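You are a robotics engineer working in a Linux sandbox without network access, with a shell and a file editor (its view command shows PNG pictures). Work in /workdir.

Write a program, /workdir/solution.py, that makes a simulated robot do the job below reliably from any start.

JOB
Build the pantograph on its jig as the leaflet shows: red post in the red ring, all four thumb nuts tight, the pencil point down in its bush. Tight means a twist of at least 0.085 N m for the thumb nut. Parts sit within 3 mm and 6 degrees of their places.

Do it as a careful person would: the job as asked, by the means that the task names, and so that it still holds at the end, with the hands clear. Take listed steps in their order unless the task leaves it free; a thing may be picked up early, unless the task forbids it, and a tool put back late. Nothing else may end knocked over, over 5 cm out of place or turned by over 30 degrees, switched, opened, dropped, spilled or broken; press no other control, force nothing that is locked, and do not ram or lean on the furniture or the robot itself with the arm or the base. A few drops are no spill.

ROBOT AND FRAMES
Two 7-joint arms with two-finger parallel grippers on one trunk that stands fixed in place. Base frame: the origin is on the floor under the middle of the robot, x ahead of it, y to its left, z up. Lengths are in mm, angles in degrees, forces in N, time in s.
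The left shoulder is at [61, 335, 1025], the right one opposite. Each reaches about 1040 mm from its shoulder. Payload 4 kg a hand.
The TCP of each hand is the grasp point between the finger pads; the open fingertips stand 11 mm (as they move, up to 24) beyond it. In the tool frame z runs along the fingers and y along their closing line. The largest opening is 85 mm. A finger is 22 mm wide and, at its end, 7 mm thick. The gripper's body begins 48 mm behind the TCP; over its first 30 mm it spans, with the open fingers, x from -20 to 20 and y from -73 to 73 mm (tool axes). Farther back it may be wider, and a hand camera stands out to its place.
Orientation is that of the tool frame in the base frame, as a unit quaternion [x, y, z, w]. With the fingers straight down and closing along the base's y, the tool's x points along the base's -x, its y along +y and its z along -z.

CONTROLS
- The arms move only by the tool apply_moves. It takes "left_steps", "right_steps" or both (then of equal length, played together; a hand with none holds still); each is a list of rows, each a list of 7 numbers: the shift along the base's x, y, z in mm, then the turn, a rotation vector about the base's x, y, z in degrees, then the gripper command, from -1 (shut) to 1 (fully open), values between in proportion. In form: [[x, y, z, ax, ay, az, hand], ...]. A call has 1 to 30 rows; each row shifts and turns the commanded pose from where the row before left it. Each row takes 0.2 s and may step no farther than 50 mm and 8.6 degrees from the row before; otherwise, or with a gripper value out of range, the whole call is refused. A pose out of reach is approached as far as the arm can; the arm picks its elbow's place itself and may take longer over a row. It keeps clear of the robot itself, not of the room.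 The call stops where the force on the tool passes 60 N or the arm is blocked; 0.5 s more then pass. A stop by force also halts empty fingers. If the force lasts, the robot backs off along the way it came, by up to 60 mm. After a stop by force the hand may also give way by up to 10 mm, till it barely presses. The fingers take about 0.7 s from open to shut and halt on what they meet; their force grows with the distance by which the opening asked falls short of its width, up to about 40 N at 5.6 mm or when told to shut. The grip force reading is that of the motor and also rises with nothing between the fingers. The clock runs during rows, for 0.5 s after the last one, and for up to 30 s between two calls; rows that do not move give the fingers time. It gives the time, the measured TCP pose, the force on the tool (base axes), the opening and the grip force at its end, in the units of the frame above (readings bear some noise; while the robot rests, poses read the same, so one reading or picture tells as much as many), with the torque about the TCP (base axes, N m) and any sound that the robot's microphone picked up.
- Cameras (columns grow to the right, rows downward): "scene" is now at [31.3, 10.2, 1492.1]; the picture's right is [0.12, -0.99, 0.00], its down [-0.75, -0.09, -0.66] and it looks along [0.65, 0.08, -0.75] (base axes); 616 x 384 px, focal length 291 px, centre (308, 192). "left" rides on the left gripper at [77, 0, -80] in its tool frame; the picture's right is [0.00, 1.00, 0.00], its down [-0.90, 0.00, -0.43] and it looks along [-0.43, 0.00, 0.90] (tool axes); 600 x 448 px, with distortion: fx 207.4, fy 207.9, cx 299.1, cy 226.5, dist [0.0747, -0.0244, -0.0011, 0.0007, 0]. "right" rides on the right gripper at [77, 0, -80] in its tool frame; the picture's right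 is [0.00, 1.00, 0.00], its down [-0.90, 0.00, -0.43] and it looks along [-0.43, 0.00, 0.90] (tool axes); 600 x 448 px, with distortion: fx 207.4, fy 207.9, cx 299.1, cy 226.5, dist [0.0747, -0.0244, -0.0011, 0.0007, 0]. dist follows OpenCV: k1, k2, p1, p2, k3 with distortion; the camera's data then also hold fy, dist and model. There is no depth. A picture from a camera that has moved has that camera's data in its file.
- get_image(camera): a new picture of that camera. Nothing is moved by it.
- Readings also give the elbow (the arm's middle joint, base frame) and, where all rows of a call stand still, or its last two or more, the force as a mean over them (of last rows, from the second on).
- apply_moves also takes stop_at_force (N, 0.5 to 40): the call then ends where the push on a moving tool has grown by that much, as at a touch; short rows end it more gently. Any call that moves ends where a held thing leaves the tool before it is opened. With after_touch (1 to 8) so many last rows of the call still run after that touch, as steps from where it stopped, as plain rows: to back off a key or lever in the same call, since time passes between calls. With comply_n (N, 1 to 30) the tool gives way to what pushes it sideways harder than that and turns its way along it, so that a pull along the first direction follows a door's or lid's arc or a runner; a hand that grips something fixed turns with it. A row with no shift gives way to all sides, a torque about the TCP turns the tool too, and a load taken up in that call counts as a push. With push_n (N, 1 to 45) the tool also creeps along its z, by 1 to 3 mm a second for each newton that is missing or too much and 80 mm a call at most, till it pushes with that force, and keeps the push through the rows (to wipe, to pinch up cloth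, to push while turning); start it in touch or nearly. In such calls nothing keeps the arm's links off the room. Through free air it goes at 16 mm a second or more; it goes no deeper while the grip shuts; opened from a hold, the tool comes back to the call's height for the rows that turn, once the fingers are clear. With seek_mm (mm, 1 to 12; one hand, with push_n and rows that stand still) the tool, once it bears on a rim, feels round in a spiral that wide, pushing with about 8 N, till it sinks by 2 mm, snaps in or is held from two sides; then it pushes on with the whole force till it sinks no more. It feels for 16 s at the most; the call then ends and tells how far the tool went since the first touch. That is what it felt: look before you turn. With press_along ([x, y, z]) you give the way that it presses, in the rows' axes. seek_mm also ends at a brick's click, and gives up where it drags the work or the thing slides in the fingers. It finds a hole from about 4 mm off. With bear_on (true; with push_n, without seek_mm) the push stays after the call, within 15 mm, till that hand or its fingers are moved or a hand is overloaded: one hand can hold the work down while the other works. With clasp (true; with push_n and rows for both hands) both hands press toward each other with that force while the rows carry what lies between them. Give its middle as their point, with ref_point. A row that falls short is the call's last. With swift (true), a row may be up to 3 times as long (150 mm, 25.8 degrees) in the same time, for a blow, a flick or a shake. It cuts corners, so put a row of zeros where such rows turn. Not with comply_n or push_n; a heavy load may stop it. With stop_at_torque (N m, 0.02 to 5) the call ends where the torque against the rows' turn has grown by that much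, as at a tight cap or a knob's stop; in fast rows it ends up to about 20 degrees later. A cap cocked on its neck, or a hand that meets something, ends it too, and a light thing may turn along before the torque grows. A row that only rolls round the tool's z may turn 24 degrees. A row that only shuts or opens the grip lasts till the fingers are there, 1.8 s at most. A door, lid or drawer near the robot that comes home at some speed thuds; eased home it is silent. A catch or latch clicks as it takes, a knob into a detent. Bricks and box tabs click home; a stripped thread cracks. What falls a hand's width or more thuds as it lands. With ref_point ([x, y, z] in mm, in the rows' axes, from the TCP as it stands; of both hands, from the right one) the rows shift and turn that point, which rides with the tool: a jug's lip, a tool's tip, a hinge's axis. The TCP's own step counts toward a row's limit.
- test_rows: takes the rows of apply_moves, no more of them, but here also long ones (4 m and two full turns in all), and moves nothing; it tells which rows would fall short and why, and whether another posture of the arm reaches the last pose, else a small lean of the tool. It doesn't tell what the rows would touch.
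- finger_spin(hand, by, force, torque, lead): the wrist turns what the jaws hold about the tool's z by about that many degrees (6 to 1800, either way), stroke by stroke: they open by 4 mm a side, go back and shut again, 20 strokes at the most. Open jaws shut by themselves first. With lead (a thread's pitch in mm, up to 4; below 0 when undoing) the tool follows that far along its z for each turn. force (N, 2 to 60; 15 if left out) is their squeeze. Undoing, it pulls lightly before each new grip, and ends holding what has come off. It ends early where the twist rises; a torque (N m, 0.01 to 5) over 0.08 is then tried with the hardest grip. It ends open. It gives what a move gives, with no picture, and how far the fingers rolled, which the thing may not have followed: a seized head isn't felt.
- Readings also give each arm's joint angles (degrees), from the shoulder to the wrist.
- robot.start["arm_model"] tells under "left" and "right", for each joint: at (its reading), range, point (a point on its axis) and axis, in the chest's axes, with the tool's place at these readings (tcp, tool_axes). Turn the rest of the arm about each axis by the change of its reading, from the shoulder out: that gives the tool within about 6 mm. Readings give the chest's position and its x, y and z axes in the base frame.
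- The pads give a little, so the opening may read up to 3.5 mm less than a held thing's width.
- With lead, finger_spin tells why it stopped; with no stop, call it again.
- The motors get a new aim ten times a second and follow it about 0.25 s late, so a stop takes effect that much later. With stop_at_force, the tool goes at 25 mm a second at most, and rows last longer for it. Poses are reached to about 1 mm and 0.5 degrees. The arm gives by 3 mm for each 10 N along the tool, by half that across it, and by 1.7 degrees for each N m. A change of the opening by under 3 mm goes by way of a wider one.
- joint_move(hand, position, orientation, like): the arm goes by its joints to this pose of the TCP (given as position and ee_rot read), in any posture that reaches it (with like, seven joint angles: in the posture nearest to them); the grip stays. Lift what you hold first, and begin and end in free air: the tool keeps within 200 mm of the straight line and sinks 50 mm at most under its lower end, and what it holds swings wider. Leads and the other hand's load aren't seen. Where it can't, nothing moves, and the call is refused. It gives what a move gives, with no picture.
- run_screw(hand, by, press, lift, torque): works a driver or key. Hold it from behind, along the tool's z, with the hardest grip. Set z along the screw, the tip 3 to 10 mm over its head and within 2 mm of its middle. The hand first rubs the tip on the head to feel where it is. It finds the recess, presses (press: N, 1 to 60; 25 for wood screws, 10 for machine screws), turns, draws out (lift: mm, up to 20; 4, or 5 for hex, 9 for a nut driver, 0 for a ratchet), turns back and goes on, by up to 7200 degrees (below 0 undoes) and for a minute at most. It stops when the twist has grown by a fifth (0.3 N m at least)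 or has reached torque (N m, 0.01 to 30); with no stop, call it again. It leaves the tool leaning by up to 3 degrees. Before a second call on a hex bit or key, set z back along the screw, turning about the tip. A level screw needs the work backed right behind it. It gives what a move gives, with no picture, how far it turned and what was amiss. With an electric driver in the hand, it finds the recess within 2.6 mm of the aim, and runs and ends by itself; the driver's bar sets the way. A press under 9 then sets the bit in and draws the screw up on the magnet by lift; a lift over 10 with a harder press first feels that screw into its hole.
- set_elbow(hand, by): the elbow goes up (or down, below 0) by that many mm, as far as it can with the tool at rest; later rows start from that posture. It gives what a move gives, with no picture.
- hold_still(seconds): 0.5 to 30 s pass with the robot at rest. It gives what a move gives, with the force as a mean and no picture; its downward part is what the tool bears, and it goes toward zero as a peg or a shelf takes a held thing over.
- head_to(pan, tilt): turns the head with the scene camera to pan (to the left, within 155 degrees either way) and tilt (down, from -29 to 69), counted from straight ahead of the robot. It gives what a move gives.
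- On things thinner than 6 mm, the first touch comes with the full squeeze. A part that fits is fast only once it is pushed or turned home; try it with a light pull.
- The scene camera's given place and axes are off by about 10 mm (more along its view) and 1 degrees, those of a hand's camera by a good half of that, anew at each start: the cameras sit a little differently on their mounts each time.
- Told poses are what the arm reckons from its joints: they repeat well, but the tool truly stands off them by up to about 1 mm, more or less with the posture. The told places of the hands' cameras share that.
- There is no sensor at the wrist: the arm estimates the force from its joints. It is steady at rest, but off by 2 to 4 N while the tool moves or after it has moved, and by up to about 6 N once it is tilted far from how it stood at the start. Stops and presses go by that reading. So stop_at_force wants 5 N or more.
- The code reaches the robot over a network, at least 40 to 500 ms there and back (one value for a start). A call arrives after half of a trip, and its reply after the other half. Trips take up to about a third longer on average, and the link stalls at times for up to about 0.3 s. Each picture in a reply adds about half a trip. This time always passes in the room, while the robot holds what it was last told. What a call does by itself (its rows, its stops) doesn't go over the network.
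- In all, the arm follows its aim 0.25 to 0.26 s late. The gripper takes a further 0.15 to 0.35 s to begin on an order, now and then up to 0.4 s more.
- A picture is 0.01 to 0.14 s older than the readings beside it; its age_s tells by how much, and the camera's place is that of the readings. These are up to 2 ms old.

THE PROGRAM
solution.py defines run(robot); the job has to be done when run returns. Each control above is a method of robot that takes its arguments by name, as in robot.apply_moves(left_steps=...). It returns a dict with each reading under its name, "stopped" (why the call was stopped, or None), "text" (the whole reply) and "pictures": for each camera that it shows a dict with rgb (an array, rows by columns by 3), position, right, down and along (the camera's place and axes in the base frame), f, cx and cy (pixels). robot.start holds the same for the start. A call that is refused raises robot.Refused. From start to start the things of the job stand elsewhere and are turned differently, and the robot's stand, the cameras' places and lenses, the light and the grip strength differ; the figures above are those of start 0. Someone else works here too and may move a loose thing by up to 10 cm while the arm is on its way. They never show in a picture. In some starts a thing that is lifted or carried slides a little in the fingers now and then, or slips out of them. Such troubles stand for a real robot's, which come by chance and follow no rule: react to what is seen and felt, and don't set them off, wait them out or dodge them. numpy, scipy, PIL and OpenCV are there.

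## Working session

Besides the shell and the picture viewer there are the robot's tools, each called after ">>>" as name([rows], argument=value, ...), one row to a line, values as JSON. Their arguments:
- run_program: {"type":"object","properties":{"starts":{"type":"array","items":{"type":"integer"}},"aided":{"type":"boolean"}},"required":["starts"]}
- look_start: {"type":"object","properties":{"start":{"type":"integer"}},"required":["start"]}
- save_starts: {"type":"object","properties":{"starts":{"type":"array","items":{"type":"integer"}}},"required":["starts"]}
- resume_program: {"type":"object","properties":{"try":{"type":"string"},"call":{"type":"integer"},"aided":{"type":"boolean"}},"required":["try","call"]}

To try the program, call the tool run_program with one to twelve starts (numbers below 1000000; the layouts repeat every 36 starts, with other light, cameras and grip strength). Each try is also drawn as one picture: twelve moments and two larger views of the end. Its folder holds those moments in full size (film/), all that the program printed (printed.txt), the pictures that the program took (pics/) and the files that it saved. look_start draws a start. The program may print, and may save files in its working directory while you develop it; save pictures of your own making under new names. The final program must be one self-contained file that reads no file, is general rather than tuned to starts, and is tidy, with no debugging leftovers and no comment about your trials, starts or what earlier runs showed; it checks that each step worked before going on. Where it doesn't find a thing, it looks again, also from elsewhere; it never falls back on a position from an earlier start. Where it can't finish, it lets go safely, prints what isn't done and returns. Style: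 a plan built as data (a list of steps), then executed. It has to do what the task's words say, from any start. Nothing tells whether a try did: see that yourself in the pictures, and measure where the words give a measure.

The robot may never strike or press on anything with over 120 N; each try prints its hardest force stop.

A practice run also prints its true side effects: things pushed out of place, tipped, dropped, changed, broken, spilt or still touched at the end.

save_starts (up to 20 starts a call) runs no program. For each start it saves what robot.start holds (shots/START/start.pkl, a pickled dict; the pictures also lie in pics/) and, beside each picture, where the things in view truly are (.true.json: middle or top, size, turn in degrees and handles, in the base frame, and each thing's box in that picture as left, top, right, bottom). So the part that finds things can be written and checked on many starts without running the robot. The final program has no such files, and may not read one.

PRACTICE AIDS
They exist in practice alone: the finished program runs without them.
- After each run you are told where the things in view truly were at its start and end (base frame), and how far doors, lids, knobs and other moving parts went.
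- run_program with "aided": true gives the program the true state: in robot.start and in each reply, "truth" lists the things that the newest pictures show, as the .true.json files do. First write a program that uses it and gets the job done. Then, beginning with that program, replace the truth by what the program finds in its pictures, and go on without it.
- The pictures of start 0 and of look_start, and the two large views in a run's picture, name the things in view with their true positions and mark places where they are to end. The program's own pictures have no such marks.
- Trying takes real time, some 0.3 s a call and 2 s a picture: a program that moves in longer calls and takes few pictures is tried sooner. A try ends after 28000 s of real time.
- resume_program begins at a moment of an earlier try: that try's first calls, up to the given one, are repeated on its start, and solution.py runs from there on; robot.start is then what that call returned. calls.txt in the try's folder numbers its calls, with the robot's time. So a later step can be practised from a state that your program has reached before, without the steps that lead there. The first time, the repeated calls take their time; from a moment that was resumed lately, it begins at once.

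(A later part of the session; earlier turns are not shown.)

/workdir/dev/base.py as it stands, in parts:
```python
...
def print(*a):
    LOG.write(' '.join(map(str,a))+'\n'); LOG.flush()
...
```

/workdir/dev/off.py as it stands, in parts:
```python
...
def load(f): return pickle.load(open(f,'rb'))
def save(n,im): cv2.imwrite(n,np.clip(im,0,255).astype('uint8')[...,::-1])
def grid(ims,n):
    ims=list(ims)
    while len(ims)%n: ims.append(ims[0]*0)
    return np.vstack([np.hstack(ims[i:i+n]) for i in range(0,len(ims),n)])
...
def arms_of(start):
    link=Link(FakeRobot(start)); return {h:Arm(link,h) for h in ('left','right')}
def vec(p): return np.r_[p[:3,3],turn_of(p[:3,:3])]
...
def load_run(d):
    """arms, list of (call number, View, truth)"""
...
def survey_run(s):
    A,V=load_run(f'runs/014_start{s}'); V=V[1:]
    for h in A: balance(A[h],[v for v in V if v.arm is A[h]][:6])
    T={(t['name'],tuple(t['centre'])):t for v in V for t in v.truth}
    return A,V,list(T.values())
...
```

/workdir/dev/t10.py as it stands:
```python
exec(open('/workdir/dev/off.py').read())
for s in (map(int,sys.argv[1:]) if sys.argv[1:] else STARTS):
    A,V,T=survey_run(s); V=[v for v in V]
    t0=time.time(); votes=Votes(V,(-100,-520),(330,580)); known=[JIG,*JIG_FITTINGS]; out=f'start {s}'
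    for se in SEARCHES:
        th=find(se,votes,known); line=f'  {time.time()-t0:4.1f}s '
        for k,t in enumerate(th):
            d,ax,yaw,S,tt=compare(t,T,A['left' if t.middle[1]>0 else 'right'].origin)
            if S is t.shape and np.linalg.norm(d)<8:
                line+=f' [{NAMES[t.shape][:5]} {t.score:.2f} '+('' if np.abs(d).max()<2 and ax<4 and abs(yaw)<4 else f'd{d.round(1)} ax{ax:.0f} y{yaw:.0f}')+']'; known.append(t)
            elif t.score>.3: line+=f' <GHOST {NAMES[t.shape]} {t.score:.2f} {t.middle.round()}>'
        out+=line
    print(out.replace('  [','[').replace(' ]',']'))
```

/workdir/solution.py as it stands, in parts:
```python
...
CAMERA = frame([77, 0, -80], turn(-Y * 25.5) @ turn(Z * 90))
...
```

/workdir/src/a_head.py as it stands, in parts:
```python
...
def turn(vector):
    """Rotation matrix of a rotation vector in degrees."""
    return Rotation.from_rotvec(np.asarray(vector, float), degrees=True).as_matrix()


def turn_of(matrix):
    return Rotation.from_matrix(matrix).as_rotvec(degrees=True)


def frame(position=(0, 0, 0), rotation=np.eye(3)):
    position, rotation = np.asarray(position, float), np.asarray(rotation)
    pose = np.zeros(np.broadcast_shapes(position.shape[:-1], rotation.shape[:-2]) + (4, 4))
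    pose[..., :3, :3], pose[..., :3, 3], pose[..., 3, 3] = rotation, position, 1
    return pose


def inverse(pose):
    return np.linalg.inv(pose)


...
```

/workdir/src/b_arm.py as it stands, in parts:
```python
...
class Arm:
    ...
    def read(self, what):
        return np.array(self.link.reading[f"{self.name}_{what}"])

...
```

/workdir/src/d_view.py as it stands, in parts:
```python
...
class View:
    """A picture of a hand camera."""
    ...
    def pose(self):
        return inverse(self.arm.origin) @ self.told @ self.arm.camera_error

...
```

View /workdir/start0/pics/000_scene.png

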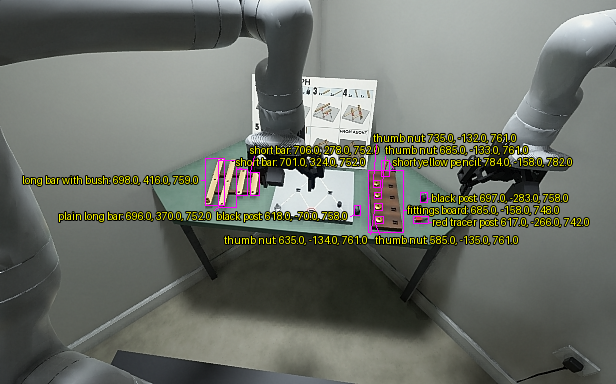

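```bash
cd /workdir && cat tab2.py; python3 tab2.py | cut -c1-330 | head -80; ls shots | wc -l; ls shots/0 shots/0/pics
```

```text
import json,glob,sys,pickle,os
for s in sorted(map(int,os.listdir('shots'))):
    seen={}
    for f in glob.glob(f'shots/{s}/pics/*.true.json'):
        for t in json.load(open(f))['things']:
            seen[(t['name'],tuple(t.get('centre',t.get('top',[]))))]=t
    o=f'{s:2d} '
    for k in sorted(seen):
        t=seen[k]
        n=t['name']
        c=t['centre']
        if 'post' in n: o+=f"{n[0]}({c[0]:.0f},{c[1]:.0f},{c[2]:.0f} y{t['yaw']:.0f} t{t['tilt']}) "
        elif n in('fittings board','plain long bar') or 'jig' in n: o+=f"{n[:3]}({c[0]:.0f},{c[1]:.0f},{c[2]:.0f} y{t['yaw']:.0f}) "
    print(o)
    names=set(k[0] for k in seen)
print(names)
 0 b(618,-70,758 y-61 t0) b(697,-283,758 y-75 t0) b(814,-196,758 y-178 t0) fit(685,-158,748 y-89) pla(696,370,752 y-173) r(617,-266,742 y-170 t90) 
 1 b(614,-241,758 y36 t0) b(616,-68,758 y150 t0) b(743,-263,758 y-20 t0) fit(694,-136,748 y-90) pla(704,366,752 y175) r(690,-207,742 y-20 t90) 
 2 b(571,2,758 y52 t0) b(734,-162,758 y163 t0) b(765,-195,758 y-78 t0) fit(694,-65,748 y-90) pla(697,445,752 y-179) r(545,-199,742 y80 t90) 
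 3 b(677,-78,752 y169 t48) b(686,-239,758 y175 t0) b(738,-289,758 y-128 t0) fit(686,-133,748 y-96) pla(696,388,752 y-173) r(613,-292,742 y-171 t90) 
 4 b(555,-279,758 y-3 t0) b(666,-252,758 y-7 t0) b(704,-226,758 y40 t0) fit(624,-136,748 y-90) pla(615,362,752 y-167) r(758,-260,742 y-169 t90) 
 5 b(630,-121,758 y-120 t0) b(702,-175,758 y-58 t0) b(727,-140,758 y-103 t0) fit(624,-65,748 y-90) pla(627,443,752 y160) r(644,-168,742 y23 t90) 
 6 b(621,117,758 y-54 t0) b(685,-353,742 y-86 t90) b(743,-437,758 y-3 t0) fit(694,-277,748 y-90) pla(672,242,752 y-164) r(699,-363,746 y-38 t83) 
 7 b(557,128,758 y-161 t0) b(657,-166,758 y123 t0) b(756,-199,758 y-94 t0) fit(691,-72,748 y-96) pla(698,455,752 y-169) r(557,-146,742 y124 t90) 
 8 b(678,-41,758 y-111 t0) b(747,-177,758 y132 t0) b(775,-196,758 y65 t0) fit(659,-100,748 y-90) pla(654,408,752 y160) r(612,-230,742 y160 t90) 
 9 b(568,-221,758 y25 t0) b(654,-259,758 y-58 t0) b(697,-240,758 y-137 t0) fit(694,-136,748 y-90) pla(685,373,752 y163) r(682,-70,749 y64 t57) 
10 b(569,-275,758 y171 t0) b(656,-361,758 y88 t0) b(682,-322,758 y-158 t0) fit(624,-206,748 y-90) pla(628,317,752 y-174) r(484,45,742 y-23 t90) 
11 b(571,-67,758 y124 t0) b(600,-216,758 y64 t0) b(679,-290,758 y-152 t0) fit(691,-141,748 y-91) pla(685,370,752 y178) r(736,-236,742 y-164 t90) 
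12 b(493,-80,758 y-73 t0) b(527,-290,758 y-176 t0) b(586,-302,758 y-130 t0) fit(624,-206,748 y-90) pla(623,311,752 y-165) r(706,-267,742 y74 t90) 
13 b(551,-11,758 y-131 t0) b(574,-235,758 y-59 t0) b(812,-248,758 y116 t0) fit(688,-137,748 y-95) pla(684,339,752 y-180) r(551,-205,742 y145 t90) 
14 b(559,-60,758 y-68 t0) b(565,-3,758 y-87 t0) b(649,-272,758 y-116 t0) fit(694,-136,748 y-90) pla(679,365,752 y-170) r(703,-213,742 y50 t90) 
15 b(532,-26,758 y-136 t0) b(616,-215,742 y33 t90) b(722,-254,758 y107 t0) fit(659,-100,748 y-90) pla(649,375,752 y-180) r(569,-228,742 y-2 t90) 
16 b(546,-215,758 y-91 t0) b(595,-273,758 y43 t0) b(800,-228,758 y-130 t0) fit(694,-136,748 y-90) pla(667,355,752 y-158) r(760,-228,742 y148 t90) 
17 b(508,248,758 y-4 t0) b(682,-239,758 y111 t0) b(734,-249,758 y121 t0) fit(624,-136,748 y-90) pla(623,362,752 y177) r(764,-155,742 y-64 t90) 
18 b(530,-82,758 y96 t0) b(550,-313,758 y-3 t0) b(618,-299,758 y30 t0) fit(678,-207,748 y-96) pla(649,304,752 y-180) r(686,-280,742 y-41 t90) 
19 b(574,-279,758 y102 t0) b(575,-88,758 y30 t0) b(594,-260,742 y114 t90) pla(681,384,752 y-158) r(552,-226,742 y86 t90) 
20 b(513,-131,742 y130 t90) b(523,-186,758 y82 t0) b(784,-256,758 y134 t0) fit(659,-171,748 y-90) pla(659,340,752 y-172) r(722,-285,742 y-84 t90) 
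21 b(558,-222,758 y150 t0) b(582,-337,758 y19 t0) b(805,-316,758 y-121 t0) fit(695,-206,748 y-90) pla(688,290,752 y-175) r(597,-291,742 y-113 t90) 
22 b(627,-269,758 y-170 t0) b(735,-228,758 y81 t0) b(804,-193,758 y132 t0) fit(690,-132,748 y-93) pla(691,353,752 y-171) r(567,-68,742 y-179 t90) 
23 b(561,-86,758 y35 t0) b(631,-249,758 y147 t0) b(733,-274,758 y-173 t0) fit(694,-162,748 y-108) pla(701,384,752 y-169) r(809,-264,742 y174 t90) 
24 b(592,-176,758 y108 t0) b(666,-389,758 y-162 t0) b(838,-333,758 y-3 t0) fit(730,-242,748 y-90) pla(727,266,752 y172) r(626,-347,742 y-71 t90) 
25 b(550,-103,758 y0 t0) b(621,-323,758 y88 t0) b(762,-226,758 y40 t0) fit(655,-178,748 y-86) pla(663,340,752 y-178) r(744,-272,742 y74 t90) 
26 b(556,-1,758 y129 t0) b(571,-260,758 y128 t0) b(802,-215,758 y-77 t0) fit(683,-129,748 y-96) pla(676,366,752 y-158) r(610,-227,742 y154 t90) 
27 b(728,-180,758 y-127 t0) b(776,-189,758 y-72 t0) b(807,-150,758 y49 t0) fit(683,-62,748 y-92) pla(706,452,752 y167) r(573,-167,742 y-20 t90) 
28 b(536,35,742 y-13 t90) b(631,-294,758 y-41 t0) b(749,-223,758 y-155 t0) pla(684,339,752 y-180) r(558,-239,742 y46 t90) 
29 b(560,-64,758 y-126 t0) b(795,-207,758 y82 t0) b(821,-240,758 y-19 t0) fit(689,-140,748 y-85) pla(680,379,752 y-161) r(566,-220,742 y16 t90) 
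30 b(546,-24,758 y-81 t0) b(617,-355,758 y91 t0) b(684,-319,758 y-21 t0) fit(695,-206,748 y-90) pla(698,292,752 y-171) r(555,-95,742 y48 t90) 
31 b(486,-27,758 y-48 t0) b(492,46,758 y87 t0) b(639,-226,758 y-23 t0) fit(624,-136,748 y-90) pla(631,380,752 y-161) r(546,-235,742 y-7 t90) 
32 b(729,-71,758 y-42 t0) b(734,-291,758 y-62 t0) b(830,-233,758 y-67 t0) fit(694,-136,748 y-90) pla(697,380,752 y-163) r(592,-257,742 y121 t90) 
33 b(559,16,758 y15 t0) b(568,-286,758 y111 t0) b(663,-271,758 y-103 t0) fit(690,-124,748 y-96) pla(687,364,752 y172) r(595,-187,742 y-53 t90) 
34 b(488,184,758 y-145 t0) b(494,6,758 y-3 t0) b(571,-228,758 y-123 t0) fit(624,-136,748 y-90) pla(624,364,752 y-172) r(705,-283,742 y-70 t90) 
35 b(489,-40,758 y-130 t0) b(568,-262,758 y13 t0) b(705,-245,758 y90 t0) fit(624,-136,748 y-90) pla(624,388,752 y-165) r(610,-249,742 y153 t90) 
36 b(618,-70,758 y-61 t0) b(697,-283,758 y-75 t0) b(814,-196,758 y-178 t0) fit(685,-158,748 y-89) pla(696,370,752 y-173) r(617,-266,742 y-170 t90) 
39 b(677,-78,752 y169 t48) b(686,-239,758 y175 t0) b(738,-289,758 y-128 t0) fit(686,-133,748 y-96) pla(696,388,752 y-173) r(613,-292,742 y-171 t90) 
42 b(621,117,758 y-54 t0) b(686,-352,742 y-86 t90) b(743,-437,758 y-3 t0) fit(695,-277,748 y-90) pla(672,243,752 y-163) r(699,-362,746 y-38 t83) 
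72 b(618,-70,758 y-61 t0) b(697,-283,758 y-75 t0) b(814,-196,758 y-178 t0) fit(685,-158,748 y-89) pla(696,370,752 y-173) r(617,-266,742 y-170 t90) 
{'black post', 'red tracer post', 'long bar with bush', 'short yellow pencil', 'thumb nut', 'fittings board', 'plain long bar', 'short bar'}
40
shots/0:
pics
start.pkl

shots/0/pics:
000_left.json
000_left.png
000_left.true.json
000_right.json
000_right.png
000_right.true.json
000_scene.json
000_scene.png
000_scene.true.json
```

```bash
cd /workdir && ls runs/014_start3 | head -50; cat > dev/t12.py <<'E'
exec(open('/workdir/dev/off.py').read())
A,V,T=survey_run(3)
for t in T: print({k:v for k,v in t.items() if k!='box'})
print([(v.n,v.arm.name) for v in V])
save('m.png',grid([V[i].rgb for i in (0,7,8,15,16,17)],3))
E
python3 dev/t12.py
```

```text
calls.txt
film
film.png
log.txt
p0003_left.png
p0005_left.png
p0007_left.png
p0010_left.png
p0013_left.png
p0015_left.png
p0017_left.png
p0022_left.png
p0024_left.png
p0026_left.png
p0029_right.png
p0031_right.png
p0033_right.png
p0035_right.png
p0037_right.png
p0039_right.png
p0044_right.png
p0046_right.png
p0048_right.png
p0050_right.png
p0052_right.png
pics
printed.txt
rec.pkl
solution.py
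{'name': 'black post', 'centre': [677.0, -78.0, 752.0], 'size': [14.0, 14.0, 46.0], 'yaw': 169.0, 'tilt': 48, 'foot_top_z': [730.0, 773.0]}
{'name': 'black post', 'centre': [738.0, -289.0, 758.0], 'size': [14.0, 14.0, 46.0], 'yaw': -128.0, 'tilt': 0, 'foot_top_z': [735.0, 780.0]}
{'name': 'black post', 'centre': [686.0, -239.0, 758.0], 'size': [14.0, 14.0, 46.0], 'yaw': 175.0, 'tilt': 0, 'foot_top_z': [735.0, 780.0]}
{'name': 'red tracer post', 'centre': [613.0, -292.0, 742.0], 'size': [14.0, 14.0, 46.0], 'yaw': -171.0, 'tilt': 90, 'foot_top_z': [735.0, 749.0]}
{'name': 'plain long bar', 'centre': [696.0, 388.0, 752.0], 'size': [220.0, 20.0, 6.0], 'yaw': -173.0, 'tilt': 0, 'foot_top_z': [749.0, 755.0]}
{'name': 'short bar', 'centre': [702.0, 342.0, 752.0], 'size': [120.0, 20.0, 6.0], 'yaw': -173.0, 'tilt': 0, 'foot_top_z': [749.0, 755.0]}
{'name': 'short bar', 'centre': [708.0, 297.0, 752.0], 'size': [120.0, 20.0, 6.0], 'yaw': -173.0, 'tilt': 0, 'foot_top_z': [749.0, 755.0]}
{'name': 'long bar with bush', 'centre': [698.0, 434.0, 759.0], 'size': [220.0, 20.0, 20.0], 'yaw': -173.0, 'tilt': 0, 'foot_top_z': [749.0, 769.0]}
{'name': 'short yellow pencil', 'centre': [784.0, -145.0, 782.0], 'size': [8.0, 8.0, 85.0], 'yaw': -96.0, 'tilt': 3, 'foot_top_z': [740.0, 825.0]}
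{'name': 'thumb nut', 'centre': [589.0, -97.0, 761.0], 'size': [21.0, 21.0, 12.0], 'yaw': -96.0, 'tilt': 0, 'foot_top_z': [755.0, 767.0]}
{'name': 'thumb nut', 'centre': [639.0, -103.0, 761.0], 'size': [21.0, 21.0, 12.0], 'yaw': -96.0, 'tilt': 0, 'foot_top_z': [755.0, 767.0]}
{'name': 'thumb nut', 'centre': [689.0, -108.0, 761.0], 'size': [21.0, 21.0, 12.0], 'yaw': -96.0, 'tilt': 0, 'foot_top_z': [755.0, 767.0]}
{'name': 'thumb nut', 'centre': [738.0, -113.0, 761.0], 'size': [21.0, 21.0, 12.0], 'yaw': -96.0, 'tilt': 0, 'foot_top_z': [755.0, 767.0]}
{'name': 'leaflet', 'centre': [919.0, 106.0, 868.0], 'size': [420.0, 193.0, 265.0], 'yaw': -90.0, 'tilt': 0, 'foot_top_z': [735.0, 1000.0]}
{'name': 'fittings board', 'centre': [686.0, -133.0, 748.0], 'size': [90.0, 240.0, 26.0], 'yaw': -96.0, 'tilt': 0, 'foot_top_z': [735.0, 761.0]}
{'name': 'bar rest', 'centre': [699.0, 365.0, 742.0], 'size': [170.0, 90.0, 14.0], 'yaw': -83.0, 'tilt': 0, 'foot_top_z': [735.0, 749.0]}
[(5, 'left'), (7, 'left'), (10, 'left'), (13, 'left'), (15, 'left'), (17, 'left'), (22, 'left'), (24, 'left'), (26, 'left'), (29, 'right'), (31, 'right'), (33, 'right'), (35, 'right'), (37, 'right'), (39, 'right'), (44, 'right'), (46, 'right'), (48, 'right'), (50, 'right'), (52, 'right')]
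```

View /workdir/m.png

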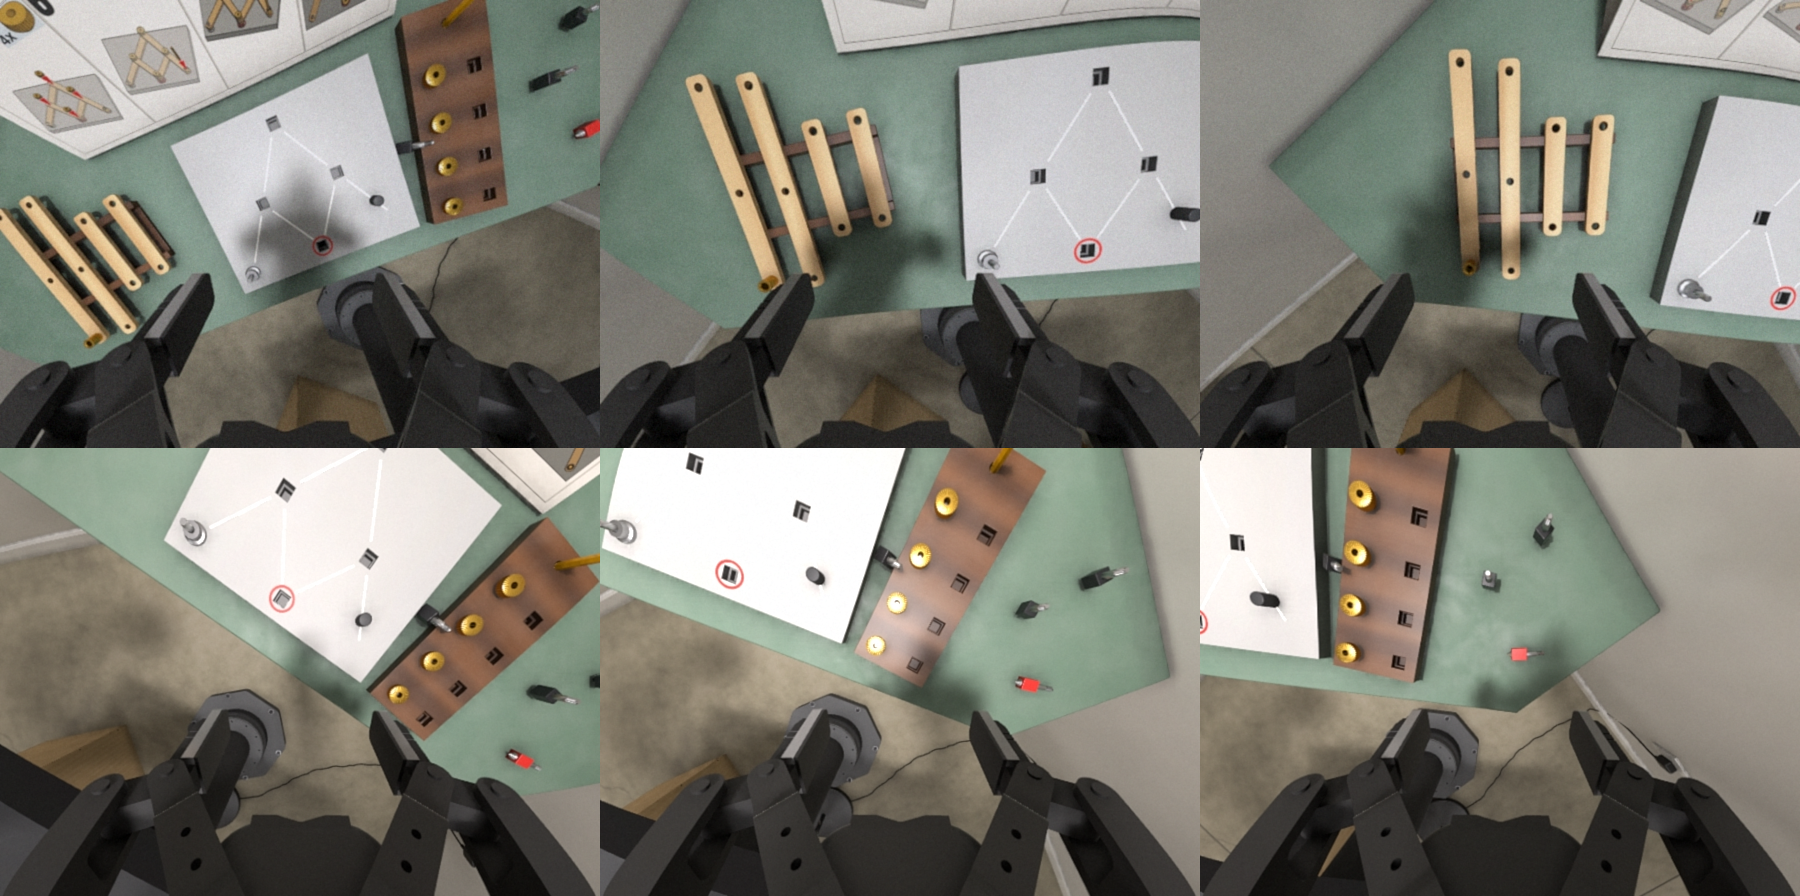

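```bash
cd /workdir && (python3 dev/t10.py 9 19 > /tmp/a.txt & python3 dev/t10.py 28 15 > /tmp/b.txt; wait; cat /tmp/a.txt /tmp/b.txt)
```

```text
start 9   9.2s[BOARD 0.67]  16.7s[BUSH_ 0.93] <GHOST LONG_BAR 0.84 [ 98. 297.  -1.]>  24.1s[SHORT 0.94] [SHORT 0.91] <GHOST SHORT_BAR 0.84 [133. 287.  -1.]>  26.7s[REST 0.38 d[0.7 2.5 0.1] ax0 y0]  33.1s[NUT 0.81] [NUT 0.79] [NUT 0.78] [NUT 0.76] <GHOST NUT 0.35 [ 199. -213.   28.]> <GHOST NUT 0.33 [ 200. -213.   12.]>  37.9s[PENCI 0.78] <GHOST PENCIL 0.32 [ 218. -232.    9.]> <GHOST PENCIL 0.30 [ 205. -219.   19.]>  54.0s[BLACK 0.62] [BLACK 0.49 d[-0.3  0.3 -2.8] ax0 y-1] [BLACK 0.48 d[-0.8  0.9 -2.3] ax0 y-4] [RED_P 0.47 d[ 0.   1.1 -2.1] ax70 y1] <GHOST BLACK_POST 0.34 [  1. 313.  -2.]>
start 19   7.4s[BOARD 0.71]  14.8s[BUSH_ 0.88] <GHOST LONG_BAR 0.79 [ 94. 316.  -0.]>  21.6s[SHORT 0.87] <GHOST SHORT_BAR 0.79 [ 37. 293.  -0.]> [SHORT 0.76] <GHOST SHORT_BAR 0.63 [140. 335.  -0.]>  23.9s[REST 0.36 d[-1.9  3.2  0.3] ax0 y0]  29.9s[NUT 0.79 d[-0.1  0.8  2.2] ax0 y0] [NUT 0.79 d[-0.1  0.1  2.5] ax0 y0] [NUT 0.77 d[0.3 0.4 2.] ax0 y0] [NUT 0.76 d[-0.1  0.7  2.4] ax0 y0] <GHOST NUT 0.39 [ 217. -256.   11.]>  35.2s[PENCI 0.80 d[0.  0.9 2.3] ax3 y0] <GHOST PENCIL 0.34 [ 228. -272.    9.]> <GHOST PENCIL 0.30 [ 226. -269.   20.]>  50.4s[BLACK 0.61] [RED_P 0.54 d[-0.5 -1.3 -0.1] ax78 y0] [BLACK 0.53 d[-0.3 -0.6  0.2] ax0 y-6] [BLACK 0.53 d[0.1 0.3 1.] ax89 y0]
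start 28  10.4s[BOARD 0.74]  17.2s[BUSH_ 0.92]  24.4s[SHORT 0.85] [SHORT 0.82] <GHOST SHORT_BAR 0.79 [135. 268.  -1.]>  27.9s[REST 0.40]  34.3s[NUT 0.83] [NUT 0.82] [NUT 0.81] [NUT 0.81] <GHOST NUT 0.67 [ 145. -182.   18.]> <GHOST NUT 0.37 [ 63. 451.  28.]>  39.3s[PENCI 0.84] <GHOST PENCIL 0.36 [ 220. -234.    8.]>  54.3s[BLACK 0.69] [BLACK 0.55 d[-0.1 -0.4 -0.6] ax96 y-0] [BLACK 0.54] [RED_P 0.51] <GHOST BLACK_POST 0.41 [ 40. 169.  -7.]> <GHOST BLACK_POST 0.36 [ 30. 237.  -1.]>
start 15   9.5s[BOARD 0.69]  17.6s[LONG_ 0.96] [BUSH_ 0.95]  24.3s[SHORT 0.96] [SHORT 0.95]  26.8s[REST 0.51 d[-1.   3.2  0.6] ax0 y0]  33.2s[NUT 0.81] [NUT 0.80] [NUT 0.78] [NUT 0.74] <GHOST NUT 0.62 [  -5. -182.   18.]> <GHOST NUT 0.34 [ 197. -214.   30.]>  38.5s[PENCI 0.81]  55.1s[BLACK 0.62] [BLACK 0.60 d[-0.7  0.1  0.1] ax74 y-0] [RED_P 0.55] [BLACK 0.47] <GHOST BLACK_POST 0.38 [ 29. 238.  -1.]>
```

```bash
cd /workdir && grep -v ' pic ' runs/013_start0/log.txt | cut -c1-250 | sed -n '20,75p'; tail -32 runs/013_start0/log.txt | grep -v ' pic ' | cut -c1-250
```

```text
  #20 apply l t730.9 [767.9, 70.5, 805.2] sw 10.2 -17.4 tw -150.0 F [0.7, 1.9, -0.2] Tz -0.09 w 28.1 0.0 j7 -56.6
  #21 apply l t737.8 [768.3, 70.1, 805.5] sw 10.0 -17.5 tw -150.1 F [0.1, 1.1, -0.6] Tz -0.16 w 27.7 0.0 j7 -56.4
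   T thumb nut [769.0, 71.0, 782.0] -32.0 0 [776.0, 788.0]
  #23 apply l t739.1 [767.9, 70.4, 805.0] sw 9.9 -17.5 tw -150.1 F [0.0, 0.8, -0.6] Tz -0.09 w 27.7 0.2 j7 -56.4
  #24 apply l t740.6 [767.8, 70.4, 805.0] sw 9.9 -17.5 tw -150.1 F [0.2, 0.5, -0.3] Tz -0.12 w 20.8 18.1 j7 -56.4
  #25 hold_ l t742.3 [767.8, 70.5, 805.0] sw 9.9 -17.5 tw -150.1 F [0.2, 0.6, -0.2] Tz -0.12 w 20.8 18.0 j7 -56.4
  #26 apply l t745.0 [767.5, 71.7, 804.9] sw -3.5 -19.7 tw 170.0 F [1.6, 0.6, -1.8] Tz -0.39 w 20.8 18.5 j7 -13.5
  #27 hold_ l t746.7 [767.7, 71.7, 805.4] sw -3.5 -19.8 tw 170.0 F [0.3, 0.7, -1.8] Tz -0.32 w 20.8 18.5 j7 -13.5
  #28 apply l t748.1 [768.0, 71.7, 805.5] sw -3.5 -19.8 tw 170.0 F [0.7, 0.8, -1.2] Tz -0.22 w 28.1 0.0 j7 -13.6
  #29 hold_ l t749.8 [767.9, 71.7, 805.2] sw -3.5 -19.8 tw 170.0 F [0.1, 0.4, -1.2] Tz -0.24 w 28.1 0.0 j7 -13.6
   torque 17.5 {} 0.15 0.41 0.39 0.25 0.28
   T thumb nut [769.0, 71.0, 782.0] -42.0 0 [776.0, 788.0]
  #31 apply l t752.0 [767.8, 71.4, 804.7] sw 10.0 -17.6 tw -150.0 F [0.7, -0.5, -1.7] Tz -0.25 w 28.1 0.0 j7 -56.5
  #32 apply l t753.4 [767.8, 70.4, 805.0] sw 10.0 -17.6 tw -150.1 F [0.3, 0.4, -1.2] Tz -0.27 w 20.5 40.1 j7 -56.5
  #33 hold_ l t755.1 [767.8, 70.4, 805.0] sw 10.0 -17.6 tw -150.1 F [0.5, 0.5, -1.0] Tz -0.27 w 20.5 40.0 j7 -56.5
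  #34 apply l t756.4 [767.7, 70.6, 805.0] sw 8.4 -18.4 tw -154.5 F [0.3, 1.0, -0.7] Tz -0.37 w 20.5 39.3 j7 -52.1 stopped in row 3 (left hand): the torque grew by the amount asked;  is now the measured one
  #35 hold_ l t758.1 [767.7, 70.6, 805.0] sw 8.4 -18.4 tw -154.5 F [0.3, 0.8, -1.1] Tz -0.36 w 20.5 39.7 j7 -52.1
  #36 apply l t759.8 [767.7, 70.5, 805.1] sw 8.4 -18.6 tw -155.0 F [-0.1, 0.2, -1.4] Tz -0.23 w 28.1 0.0 j7 -51.6
  #37 hold_ l t761.7 [767.7, 70.5, 805.0] sw 8.4 -18.6 tw -155.0 F [-0.6, 0.4, -1.8] Tz -0.22 w 28.1 0.0 j7 -51.6
   torque 0 {'stop_at_torque': 0.15} 0.26 0.36 0.37 0.25 0.22
   T thumb nut [769.0, 71.0, 782.0] -42.0 0 [776.0, 788.0]
  #39 apply l t763.0 [767.2, 69.6, 804.8] sw 10.2 -17.3 tw -150.6 F [0.7, 0.5, -0.8] Tz -0.21 w 28.1 0.1 j7 -56.1
  #40 apply l t764.3 [767.2, 69.6, 804.5] sw 10.1 -17.3 tw -150.7 F [0.4, 0.6, -1.1] Tz -0.24 w 20.5 39.6 j7 -56.1
  #41 hold_ l t766.0 [767.2, 69.6, 804.5] sw 10.1 -17.3 tw -150.7 F [0.3, 0.6, -1.0] Tz -0.23 w 20.5 40.0 j7 -56.1
  #42 apply l t767.4 [767.2, 69.9, 804.4] sw 8.4 -18.4 tw -156.1 F [1.4, 0.2, -1.0] Tz -0.34 w 20.8 40.0 j7 -50.6 stopped in row 3 (left hand): the torque grew by the amount asked;  is now the measured one
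  #43 hold_ l t769.2 [767.2, 69.9, 804.4] sw 8.4 -18.4 tw -156.1 F [1.2, 0.4, -1.2] Tz -0.34 w 20.8 39.7 j7 -50.6
  #44 apply l t770.3 [767.1, 69.9, 804.5] sw 8.2 -18.4 tw -156.6 F [1.0, -0.3, -0.4] Tz -0.15 w 28.4 0.1 j7 -50.1
  #45 hold_ l t772.0 [767.1, 69.9, 804.4] sw 8.2 -18.4 tw -156.6 F [1.0, 0.2, -0.4] Tz -0.15 w 28.4 0.0 j7 -50.1
   torque 0 {'stop_at_torque': 0.25} 0.24 0.4 0.42 0.25 0.22
   T thumb nut [769.0, 71.0, 782.0] -42.0 0 [776.0, 788.0]
  #47 apply l t773.4 [766.8, 69.4, 804.5] sw 10.1 -17.5 tw -150.3 F [0.9, -0.5, -0.8] Tz -0.18 w 28.4 0.1 j7 -56.4
  #48 apply l t774.9 [767.0, 70.0, 805.1] sw 10.2 -17.4 tw -150.2 F [0.9, -0.2, 0.3] Tz -0.13 w 20.5 40.0 j7 -56.4
  #49 hold_ l t776.6 [767.0, 70.0, 805.1] sw 10.2 -17.4 tw -150.2 F [1.4, -0.3, 0.7] Tz -0.14 w 20.5 39.9 j7 -56.4
  #50 apply l t779.3 [766.2, 71.8, 804.6] sw -3.3 -20.0 tw 170.4 F [2.0, 0.5, -0.4] Tz -0.32 w 20.8 39.9 j7 -14.3
  #51 hold_ l t781.1 [766.2, 71.7, 804.6] sw -3.3 -20.0 tw 170.4 F [1.6, 1.5, -0.2] Tz -0.31 w 20.8 40.0 j7 -14.3
  #52 apply l t782.5 [766.4, 71.9, 804.7] sw -3.6 -19.7 tw 169.7 F [1.7, 1.8, -1.2] Tz -0.05 w 28.4 0.0 j7 -13.5
  #53 hold_ l t784.2 [766.4, 71.9, 804.6] sw -3.6 -19.7 tw 169.7 F [1.6, 1.4, -1.2] Tz -0.03 w 28.4 0.0 j7 -13.5
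   torque 0 {} 0.2 0.28 0.25 0.02 0.02
   T thumb nut [769.0, 71.0, 782.0] -42.0 0 [776.0, 788.0]
  #55 apply l t786.6 [767.0, 69.1, 804.9] sw 10.1 -17.3 tw -150.1 F [-0.9, 0.2, -1.3] Tz -0.07 w 28.4 0.0 j7 -56.5
  #56 apply l t788.1 [767.3, 69.6, 804.3] sw 10.0 -17.4 tw -150.2 F [-0.8, -0.3, -0.6] Tz -0.08 w 20.5 39.9 j7 -56.5
  #57 hold_ l t789.8 [767.3, 69.6, 804.3] sw 10.0 -17.4 tw -150.2 F [-0.9, -0.2, -0.5] Tz -0.11 w 20.5 40.4 j7 -56.5
  #58 apply l t792.6 [766.8, 71.6, 804.3] sw -3.3 -19.7 tw 170.4 F [0.8, -0.5, -0.8] Tz -0.48 w 20.8 40.1 j7 -14.2
  #59 hold_ l t794.3 [766.8, 71.6, 804.5] sw -3.4 -19.8 tw 170.4 F [-0.9, 0.0, -1.1] Tz -0.37 w 20.8 40.0 j7 -14.2
  #60 apply l t795.9 [767.0, 71.6, 804.7] sw -3.5 -19.7 tw 169.9 F [-0.4, 0.2, -1.2] Tz -0.09 w 28.7 0.2 j7 -13.6
  #61 hold_ l t797.6 [766.9, 71.5, 804.5] sw -3.5 -19.7 tw 169.9 F [0.0, -0.2, -0.9] Tz -0.12 w 28.7 0.0 j7 -13.6
   torque 0 {} 0.15 0.53 0.44 0.17 0.21
   T thumb nut [769.0, 71.0, 782.0] -42.0 0 [776.0, 788.0]
  #63 apply l t799.9 [767.1, 69.9, 804.9] sw 10.0 -17.4 tw -150.3 F [1.4, -0.3, -0.4] Tz -0.04 w 28.4 0.0 j7 -56.5
  #64 apply l t801.0 [767.0, 69.8, 864.0] sw 10.0 -17.5 tw -150.5 F [-0.3, 1.1, -0.2] Tz -0.06 w 28.7 0.0 j7 -55.0
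  #65 apply l t803.5 [599.7, 300.3, 900.4] sw -0.2 0.0 tw 179.8 F [0.1, 0.4, 0.8] Tz -0.24 w 28.4 0.0 j7 -1.5
  #66 apply r t806.7 [684.7, -132.8, 863.6] sw 0.0 -0.0 tw -179.9 F [-0.6, 0.0, 1.4] Tz -0.05 w 34.3 0.1 j7 -19.9
  #67 apply r t807.8 [685.1, -133.5, 798.2] sw -0.1 0.1 tw -179.9 F [0.3, 1.1, 1.2] Tz 0.16 w 34.3 0.0 j7 -20.1
  #68 apply r t809.9 [685.4, -133.3, 783.2] sw -0.0 0.1 tw -179.9 F [-0.5, 1.1, 0.9] Tz 0.17 w 34.3 0.1 j7 -20.1
  #69 apply r t811.5 [685.4, -133.3, 783.4] sw 0.0 -0.0 tw -179.9 F [-0.7, 1.1, 0.9] Tz 0.21 w 20.8 40.0 j7 -20.1
  #70 apply r t812.6 [684.9, -133.3, 853.2] sw -0.0 0.1 tw -179.9 F [0.0, 0.8, 0.7] Tz 0.11 w 20.8 39.7 j7 -19.7
  #87 apply r t894.5 [684.4, 18.1, 804.4] sw -0.0 -0.1 tw -39.8 F [-0.2, -0.3, 0.2] Tz -0.00 w 28.1 0.1 j7 103.6
   T thumb nut [684.0, 18.0, 783.0] 89.0 0 [777.0, 789.0]
  #89 apply r t906.2 [685.2, 18.5, 804.1] sw 0.0 -0.0 tw -39.6 F [-0.3, -0.6, 0.2] Tz -0.06 w 28.1 0.0 j7 103.8
   T thumb nut [685.0, 18.0, 783.0] 179.0 0 [777.0, 789.0]
  #91 apply r t918.0 [684.7, 17.8, 803.2] sw -0.1 0.0 tw -39.9 F [0.0, 0.0, 0.9] Tz -0.01 w 28.4 0.0 j7 104.8
   T thumb nut [684.0, 18.0, 782.0] -78.0 0 [776.0, 788.0]
  #93 finge r t931.0 [684.6, 18.7, 803.1] sw -0.0 0.2 tw -54.6 F [-0.5, -0.7, -0.3] Tz 0.04 w 31.7 0.0 j7 90.6 fingers rolled: 2.0 strokes: 2 stopped: the twist at the wrist rose to the torque asked for
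   T thumb nut [684.0, 18.0, 782.0] -92.0 0 [776.0, 788.0]
  #95 apply r t932.5 [684.3, 18.9, 874.2] sw -0.1 0.1 tw -54.6 F [0.4, 1.1, -0.2] Tz 0.18 w 31.7 0.0 j7 94.2
  #96 apply r t936.4 [780.7, -157.5, 882.3] sw 0.2 -11.9 tw 179.9 F [-0.4, 1.0, 0.1] Tz -0.02 w 24.4 0.1 j7 -19.9
  #98 apply r t939.1 [780.8, -157.2, 833.2] sw 0.1 -11.9 tw 180.0 F [-1.6, 0.9, 0.5] Tz -0.22 w 24.4 0.0 j7 -20.7
  #99 apply r t940.6 [780.8, -157.0, 833.6] sw 0.1 -11.9 tw 180.0 F [-1.7, 1.4, 0.6] Tz -0.20 w 7.6 39.5 j7 -20.7
  #101 apply r t942.1 [780.8, -157.8, 908.2] sw 0.1 -11.9 tw -179.9 F [0.2, -1.5, -0.7] Tz -0.10 w 7.6 40.2 j7 -18.9
   T short yellow pencil [783.0, -158.0, 857.0] -89.0 2 [814.0, 900.0]
  #103 apply r t944.3 [596.3, -34.7, 902.8] sw 0.0 -12.1 tw 180.0 F [0.2, 0.0, -1.1] Tz 0.14 w 7.6 39.9 j7 -42.8
  #104 apply r t945.8 [596.5, -34.5, 886.5] sw 0.1 -11.9 tw 180.0 F [0.6, -0.2, -1.4] Tz 0.07 w 7.6 39.8 j7 -43.1
   T short yellow pencil [599.0, -34.0, 835.0] -89.0 2 [793.0, 878.0]
  #106 apply r t950.7 [596.8, -34.7, 847.6] sw 0.1 -11.9 tw -179.9 F [0.4, -0.7, 0.3] Tz -0.17 w 7.6 40.1 j7 -44.3
   T short yellow pencil [599.0, -35.0, 797.0] -88.0 2 [754.0, 839.0]
  #108 apply r t952.6 [596.9, -34.6, 847.9] sw 0.1 -11.9 tw 180.0 F [0.5, -1.1, 0.2] Tz -0.18 w 24.1 0.0 j7 -44.3
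  #109 apply r t953.8 [597.0, -34.9, 898.1] sw 0.1 -11.9 tw 180.0 F [-0.1, -0.3, -1.3] Tz -0.03 w 24.1 0.1 j7 -42.4
   T short yellow pencil [599.0, -34.0, 795.0] -90.0 3 [753.0, 838.0]
```

```bash
cd /workdir && cat > dev/t13.py <<'E'
exec(open('/workdir/dev/off.py').read())
for s in (0,1,2,3,5,7):
    st=load(f'shots/{s}/start.pkl'); A=arms_of(st)
    for h,a in A.items(): print(s,h,vec(inverse(CAMERA)@inverse(a.pose)@View(a,st['pictures'][h]).told),vec(inverse(a.pose)@View(a,st['pictures'][h]).told)[:3])
A,V=load_run('runs/014_start3')
for v in V: print(v.n,vec(inverse(CAMERA)@inverse(v.tool)@inverse(v.arm.origin)@v.told),v.picture.get('age_s'))
print({k:v for k,v in V[0].picture.items() if k!='rgb'})
E
python3 dev/t13.py; cat runs/014_start3/printed.txt; head -12 runs/014_start3/calls.txt
```

```text
0 left [-0.4   0.63  0.3   0.09  0.01  0.02] [ 76.3  -0.4 -80. ]
0 right [ 0.5  -0.17  0.36  0.03  0.02  0.02] [ 77.    0.5 -79.6]
1 left [ 0.7   0.22 -0.    0.08  0.    0.01] [ 76.8   0.7 -80.1]
1 right [-0.3  -0.1  -0.11  0.04  0.02 -0.  ] [ 77.14  -0.3  -80.05]
2 left [ 0.79  0.05  0.13 -0.13 -0.02 -0.01] [ 76.9    0.79 -79.9 ]
2 right [-0.3  -0.41  0.07 -0.08  0.02 -0.01] [ 77.34  -0.3  -79.75]
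3 left [-0.44 -0.54 -0.26 -0.05  0.08  0.03] [ 77.6   -0.44 -80.  ]
3 right [-0.24  0.26  0.29 -0.06 -0.    0.  ] [ 76.64  -0.24 -79.85]
5 left [ 0.8  -0.27  0.09 -0.1   0.06  0.03] [ 77.2   0.8 -79.8]
5 right [-0.25 -0.2  -0.38 -0.03  0.03  0.07] [ 77.34  -0.25 -80.25]
7 left [ 0.7  -0.27 -0.13 -0.03  0.09 -0.02] [ 77.3   0.7 -80. ]
7 right [-0.2  -0.26  0.32 -0.06  0.13 -0.  ] [ 77.1  -0.2 -79.6]
3 [ 0.64  0.49 -0.52  0.1  -0.11  0.01] 0.095
5 [ 0.6   0.6  -0.03  0.1  -0.08  0.01] 0.094
7 [-0.35  0.64  0.11  0.06  0.05  0.06] 0.083
10 [-0.86  0.48 -0.14  0.13  0.09  0.11] 0.087
13 [ 0.12  0.37 -0.1  -0.05 -0.11 -0.02] 0.066
15 [ 0.68 -0.02 -0.38 -0.16 -0.04 -0.1 ] 0.088
17 [ 0.01 -0.54 -0.49 -0.14 -0.09  0.01] 0.07
22 [ 0.53  0.2   0.26  0.04 -0.14  0.02] 0.087
24 [ 0.29  1.1  -0.03  0.13 -0.09  0.01] 0.071
26 [ 0.35  0.76  0.12  0.18 -0.05 -0.07] 0.085
29 [ 0.35  0.41  0.59  0.17  0.05 -0.04] 0.083
31 [0.15 0.33 0.23 0.04 0.03 0.08] 0.08
33 [0.16 0.03 0.31 0.01 0.01 0.09] 0.092
35 [ 0.06 -0.24 -0.1   0.12  0.07  0.01] 0.087
37 [ 0.26  0.11 -0.01  0.11 -0.09 -0.12] 0.092
39 [-0.   -0.19 -0.34 -0.03 -0.08 -0.04] 0.077
44 [ 0.47 -0.11  0.19  0.06 -0.06 -0.07] 0.07
46 [ 0.1   0.3   0.47  0.14  0.07 -0.05] 0.071
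48 [ 0.09 -0.49  0.18  0.11  0.04 -0.02] 0.078
50 [ 0.39  0.22  0.06  0.08 -0.01 -0.07] 0.068
52 [ 0.84  0.17 -0.16  0.07 -0.04 -0.08] 0.091
{'position': array([ 639.5,   49.4, 1093.1]), 'right': array([-0.44, -0.9 ,  0.  ]), 'down': array([-0.88,  0.43,  0.18]), 'along': array([-0.17,  0.08, -0.98]), 'f': 207.4, 'cx': 299.1, 'cy': 226.5, 'fy': 207.9, 'dist': array([ 0.07, -0.02, -0.  ,  0.  ,  0.  ]), 'model': 'radial', 'age_s': 0.095}
real 115.08171033859253
1 3.8 s apply_moves
2 8.9 s apply_moves
3 9.5 s get_image
4 12.2 s apply_moves
5 12.7 s get_image
6 16.3 s apply_moves
7 16.8 s get_image
8 24.0 s apply_moves
9 27.1 s apply_moves
10 27.7 s get_image
11 35.0 s apply_moves
12 36.1 s apply_moves
```

```bash
cd /workdir && cat > dev/t14.py <<'E'
exec(open('/workdir/dev/off.py').read())
for s in (3,6,9):
  r=load(f'runs/014_start{s}/rec.pkl'); A=arms_of(r['start']); link=A['left'].link
  aim={h:View(A[h],r['start']['pictures'][h]).told@inverse(CAMERA) for h in A}
  E={h:[] for h in A}; stop=set()
  for k,kw,L in r['rec']:
    if 'left_position' in L: link.reading=L
    for h in A:
        for row in kw.get(h+'_steps',[]):
            aim[h]=frame(aim[h][:3,3]+row[:3],turn(row[3:6])@aim[h][:3,:3])
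        if h+'_steps' in kw and L['stopped']: stop.add(h)
    if k=='get_image' and kw['camera'] not in stop:
        h=kw['camera']; p=dict(L['pictures'][h]); p['rgb']=np.zeros((2,2,3)); c=View(A[h],p).told@inverse(CAMERA)
        E[h].append(np.r_[c[:3,3]-aim[h][:3,3],turn_of(c[:3,:3]@aim[h][:3,:3].T),A[h].pose[:3,3]-aim[h][:3,3],turn_of(A[h].pose[:3,:3]@aim[h][:3,:3].T)])
  for h in A: print(s,h,'mean',np.mean(E[h],0),'\n      sd',np.std(E[h],0))
np.set_printoptions(precision=6); print(p['right'])
E
python3 dev/t14.py
```

```text
3 left mean [ 0.22 -0.22 -0.01  0.15 -0.15 -0.08  0.75 -0.07 -0.16  0.08 -0.04 -0.09] 
      sd [0.2  0.21 0.14 0.18 0.14 0.12 0.32 0.26 0.18 0.21 0.16 0.14]
3 right mean [-0.79  0.27 -0.08  0.22 -0.04 -0.01 -0.97  0.43  0.02  0.18  0.05 -0.  ] 
      sd [0.34 0.38 0.35 0.12 0.21 0.15 0.18 0.29 0.22 0.14 0.21 0.12]
6 left mean [-0.08  0.17  0.04 -0.04 -0.01  0.05 -0.18 -0.63 -0.08 -0.06  0.01  0.05] 
      sd [0.24 0.23 0.14 0.09 0.1  0.19 0.29 0.26 0.22 0.09 0.12 0.17]
6 right mean [-0.05  0.16 -0.21  0.01 -0.02 -0.14  0.35  0.13  0.02 -0.    0.03 -0.11] 
      sd [0.19 0.11 0.3  0.16 0.06 0.14 0.18 0.16 0.2  0.15 0.06 0.16]
9 left mean [-0.01 -0.27  0.03  0.06 -0.17 -0.03 -0.43  0.27  0.11  0.02 -0.05 -0.03] 
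      sd [0.39 0.3  0.21 0.19 0.12 0.15 0.35 0.31 0.34 0.18 0.13 0.13]
9 right mean [ 0.1  -0.42 -0.39 -0.   -0.04  0.19 -0.25 -0.66 -0.3  -0.1   0.07  0.18] 
      sd [0.35 0.23 0.41 0.16 0.18 0.11 0.37 0.22 0.42 0.14 0.19 0.15]
[-0.9821 -0.0402 -0.1837]
```

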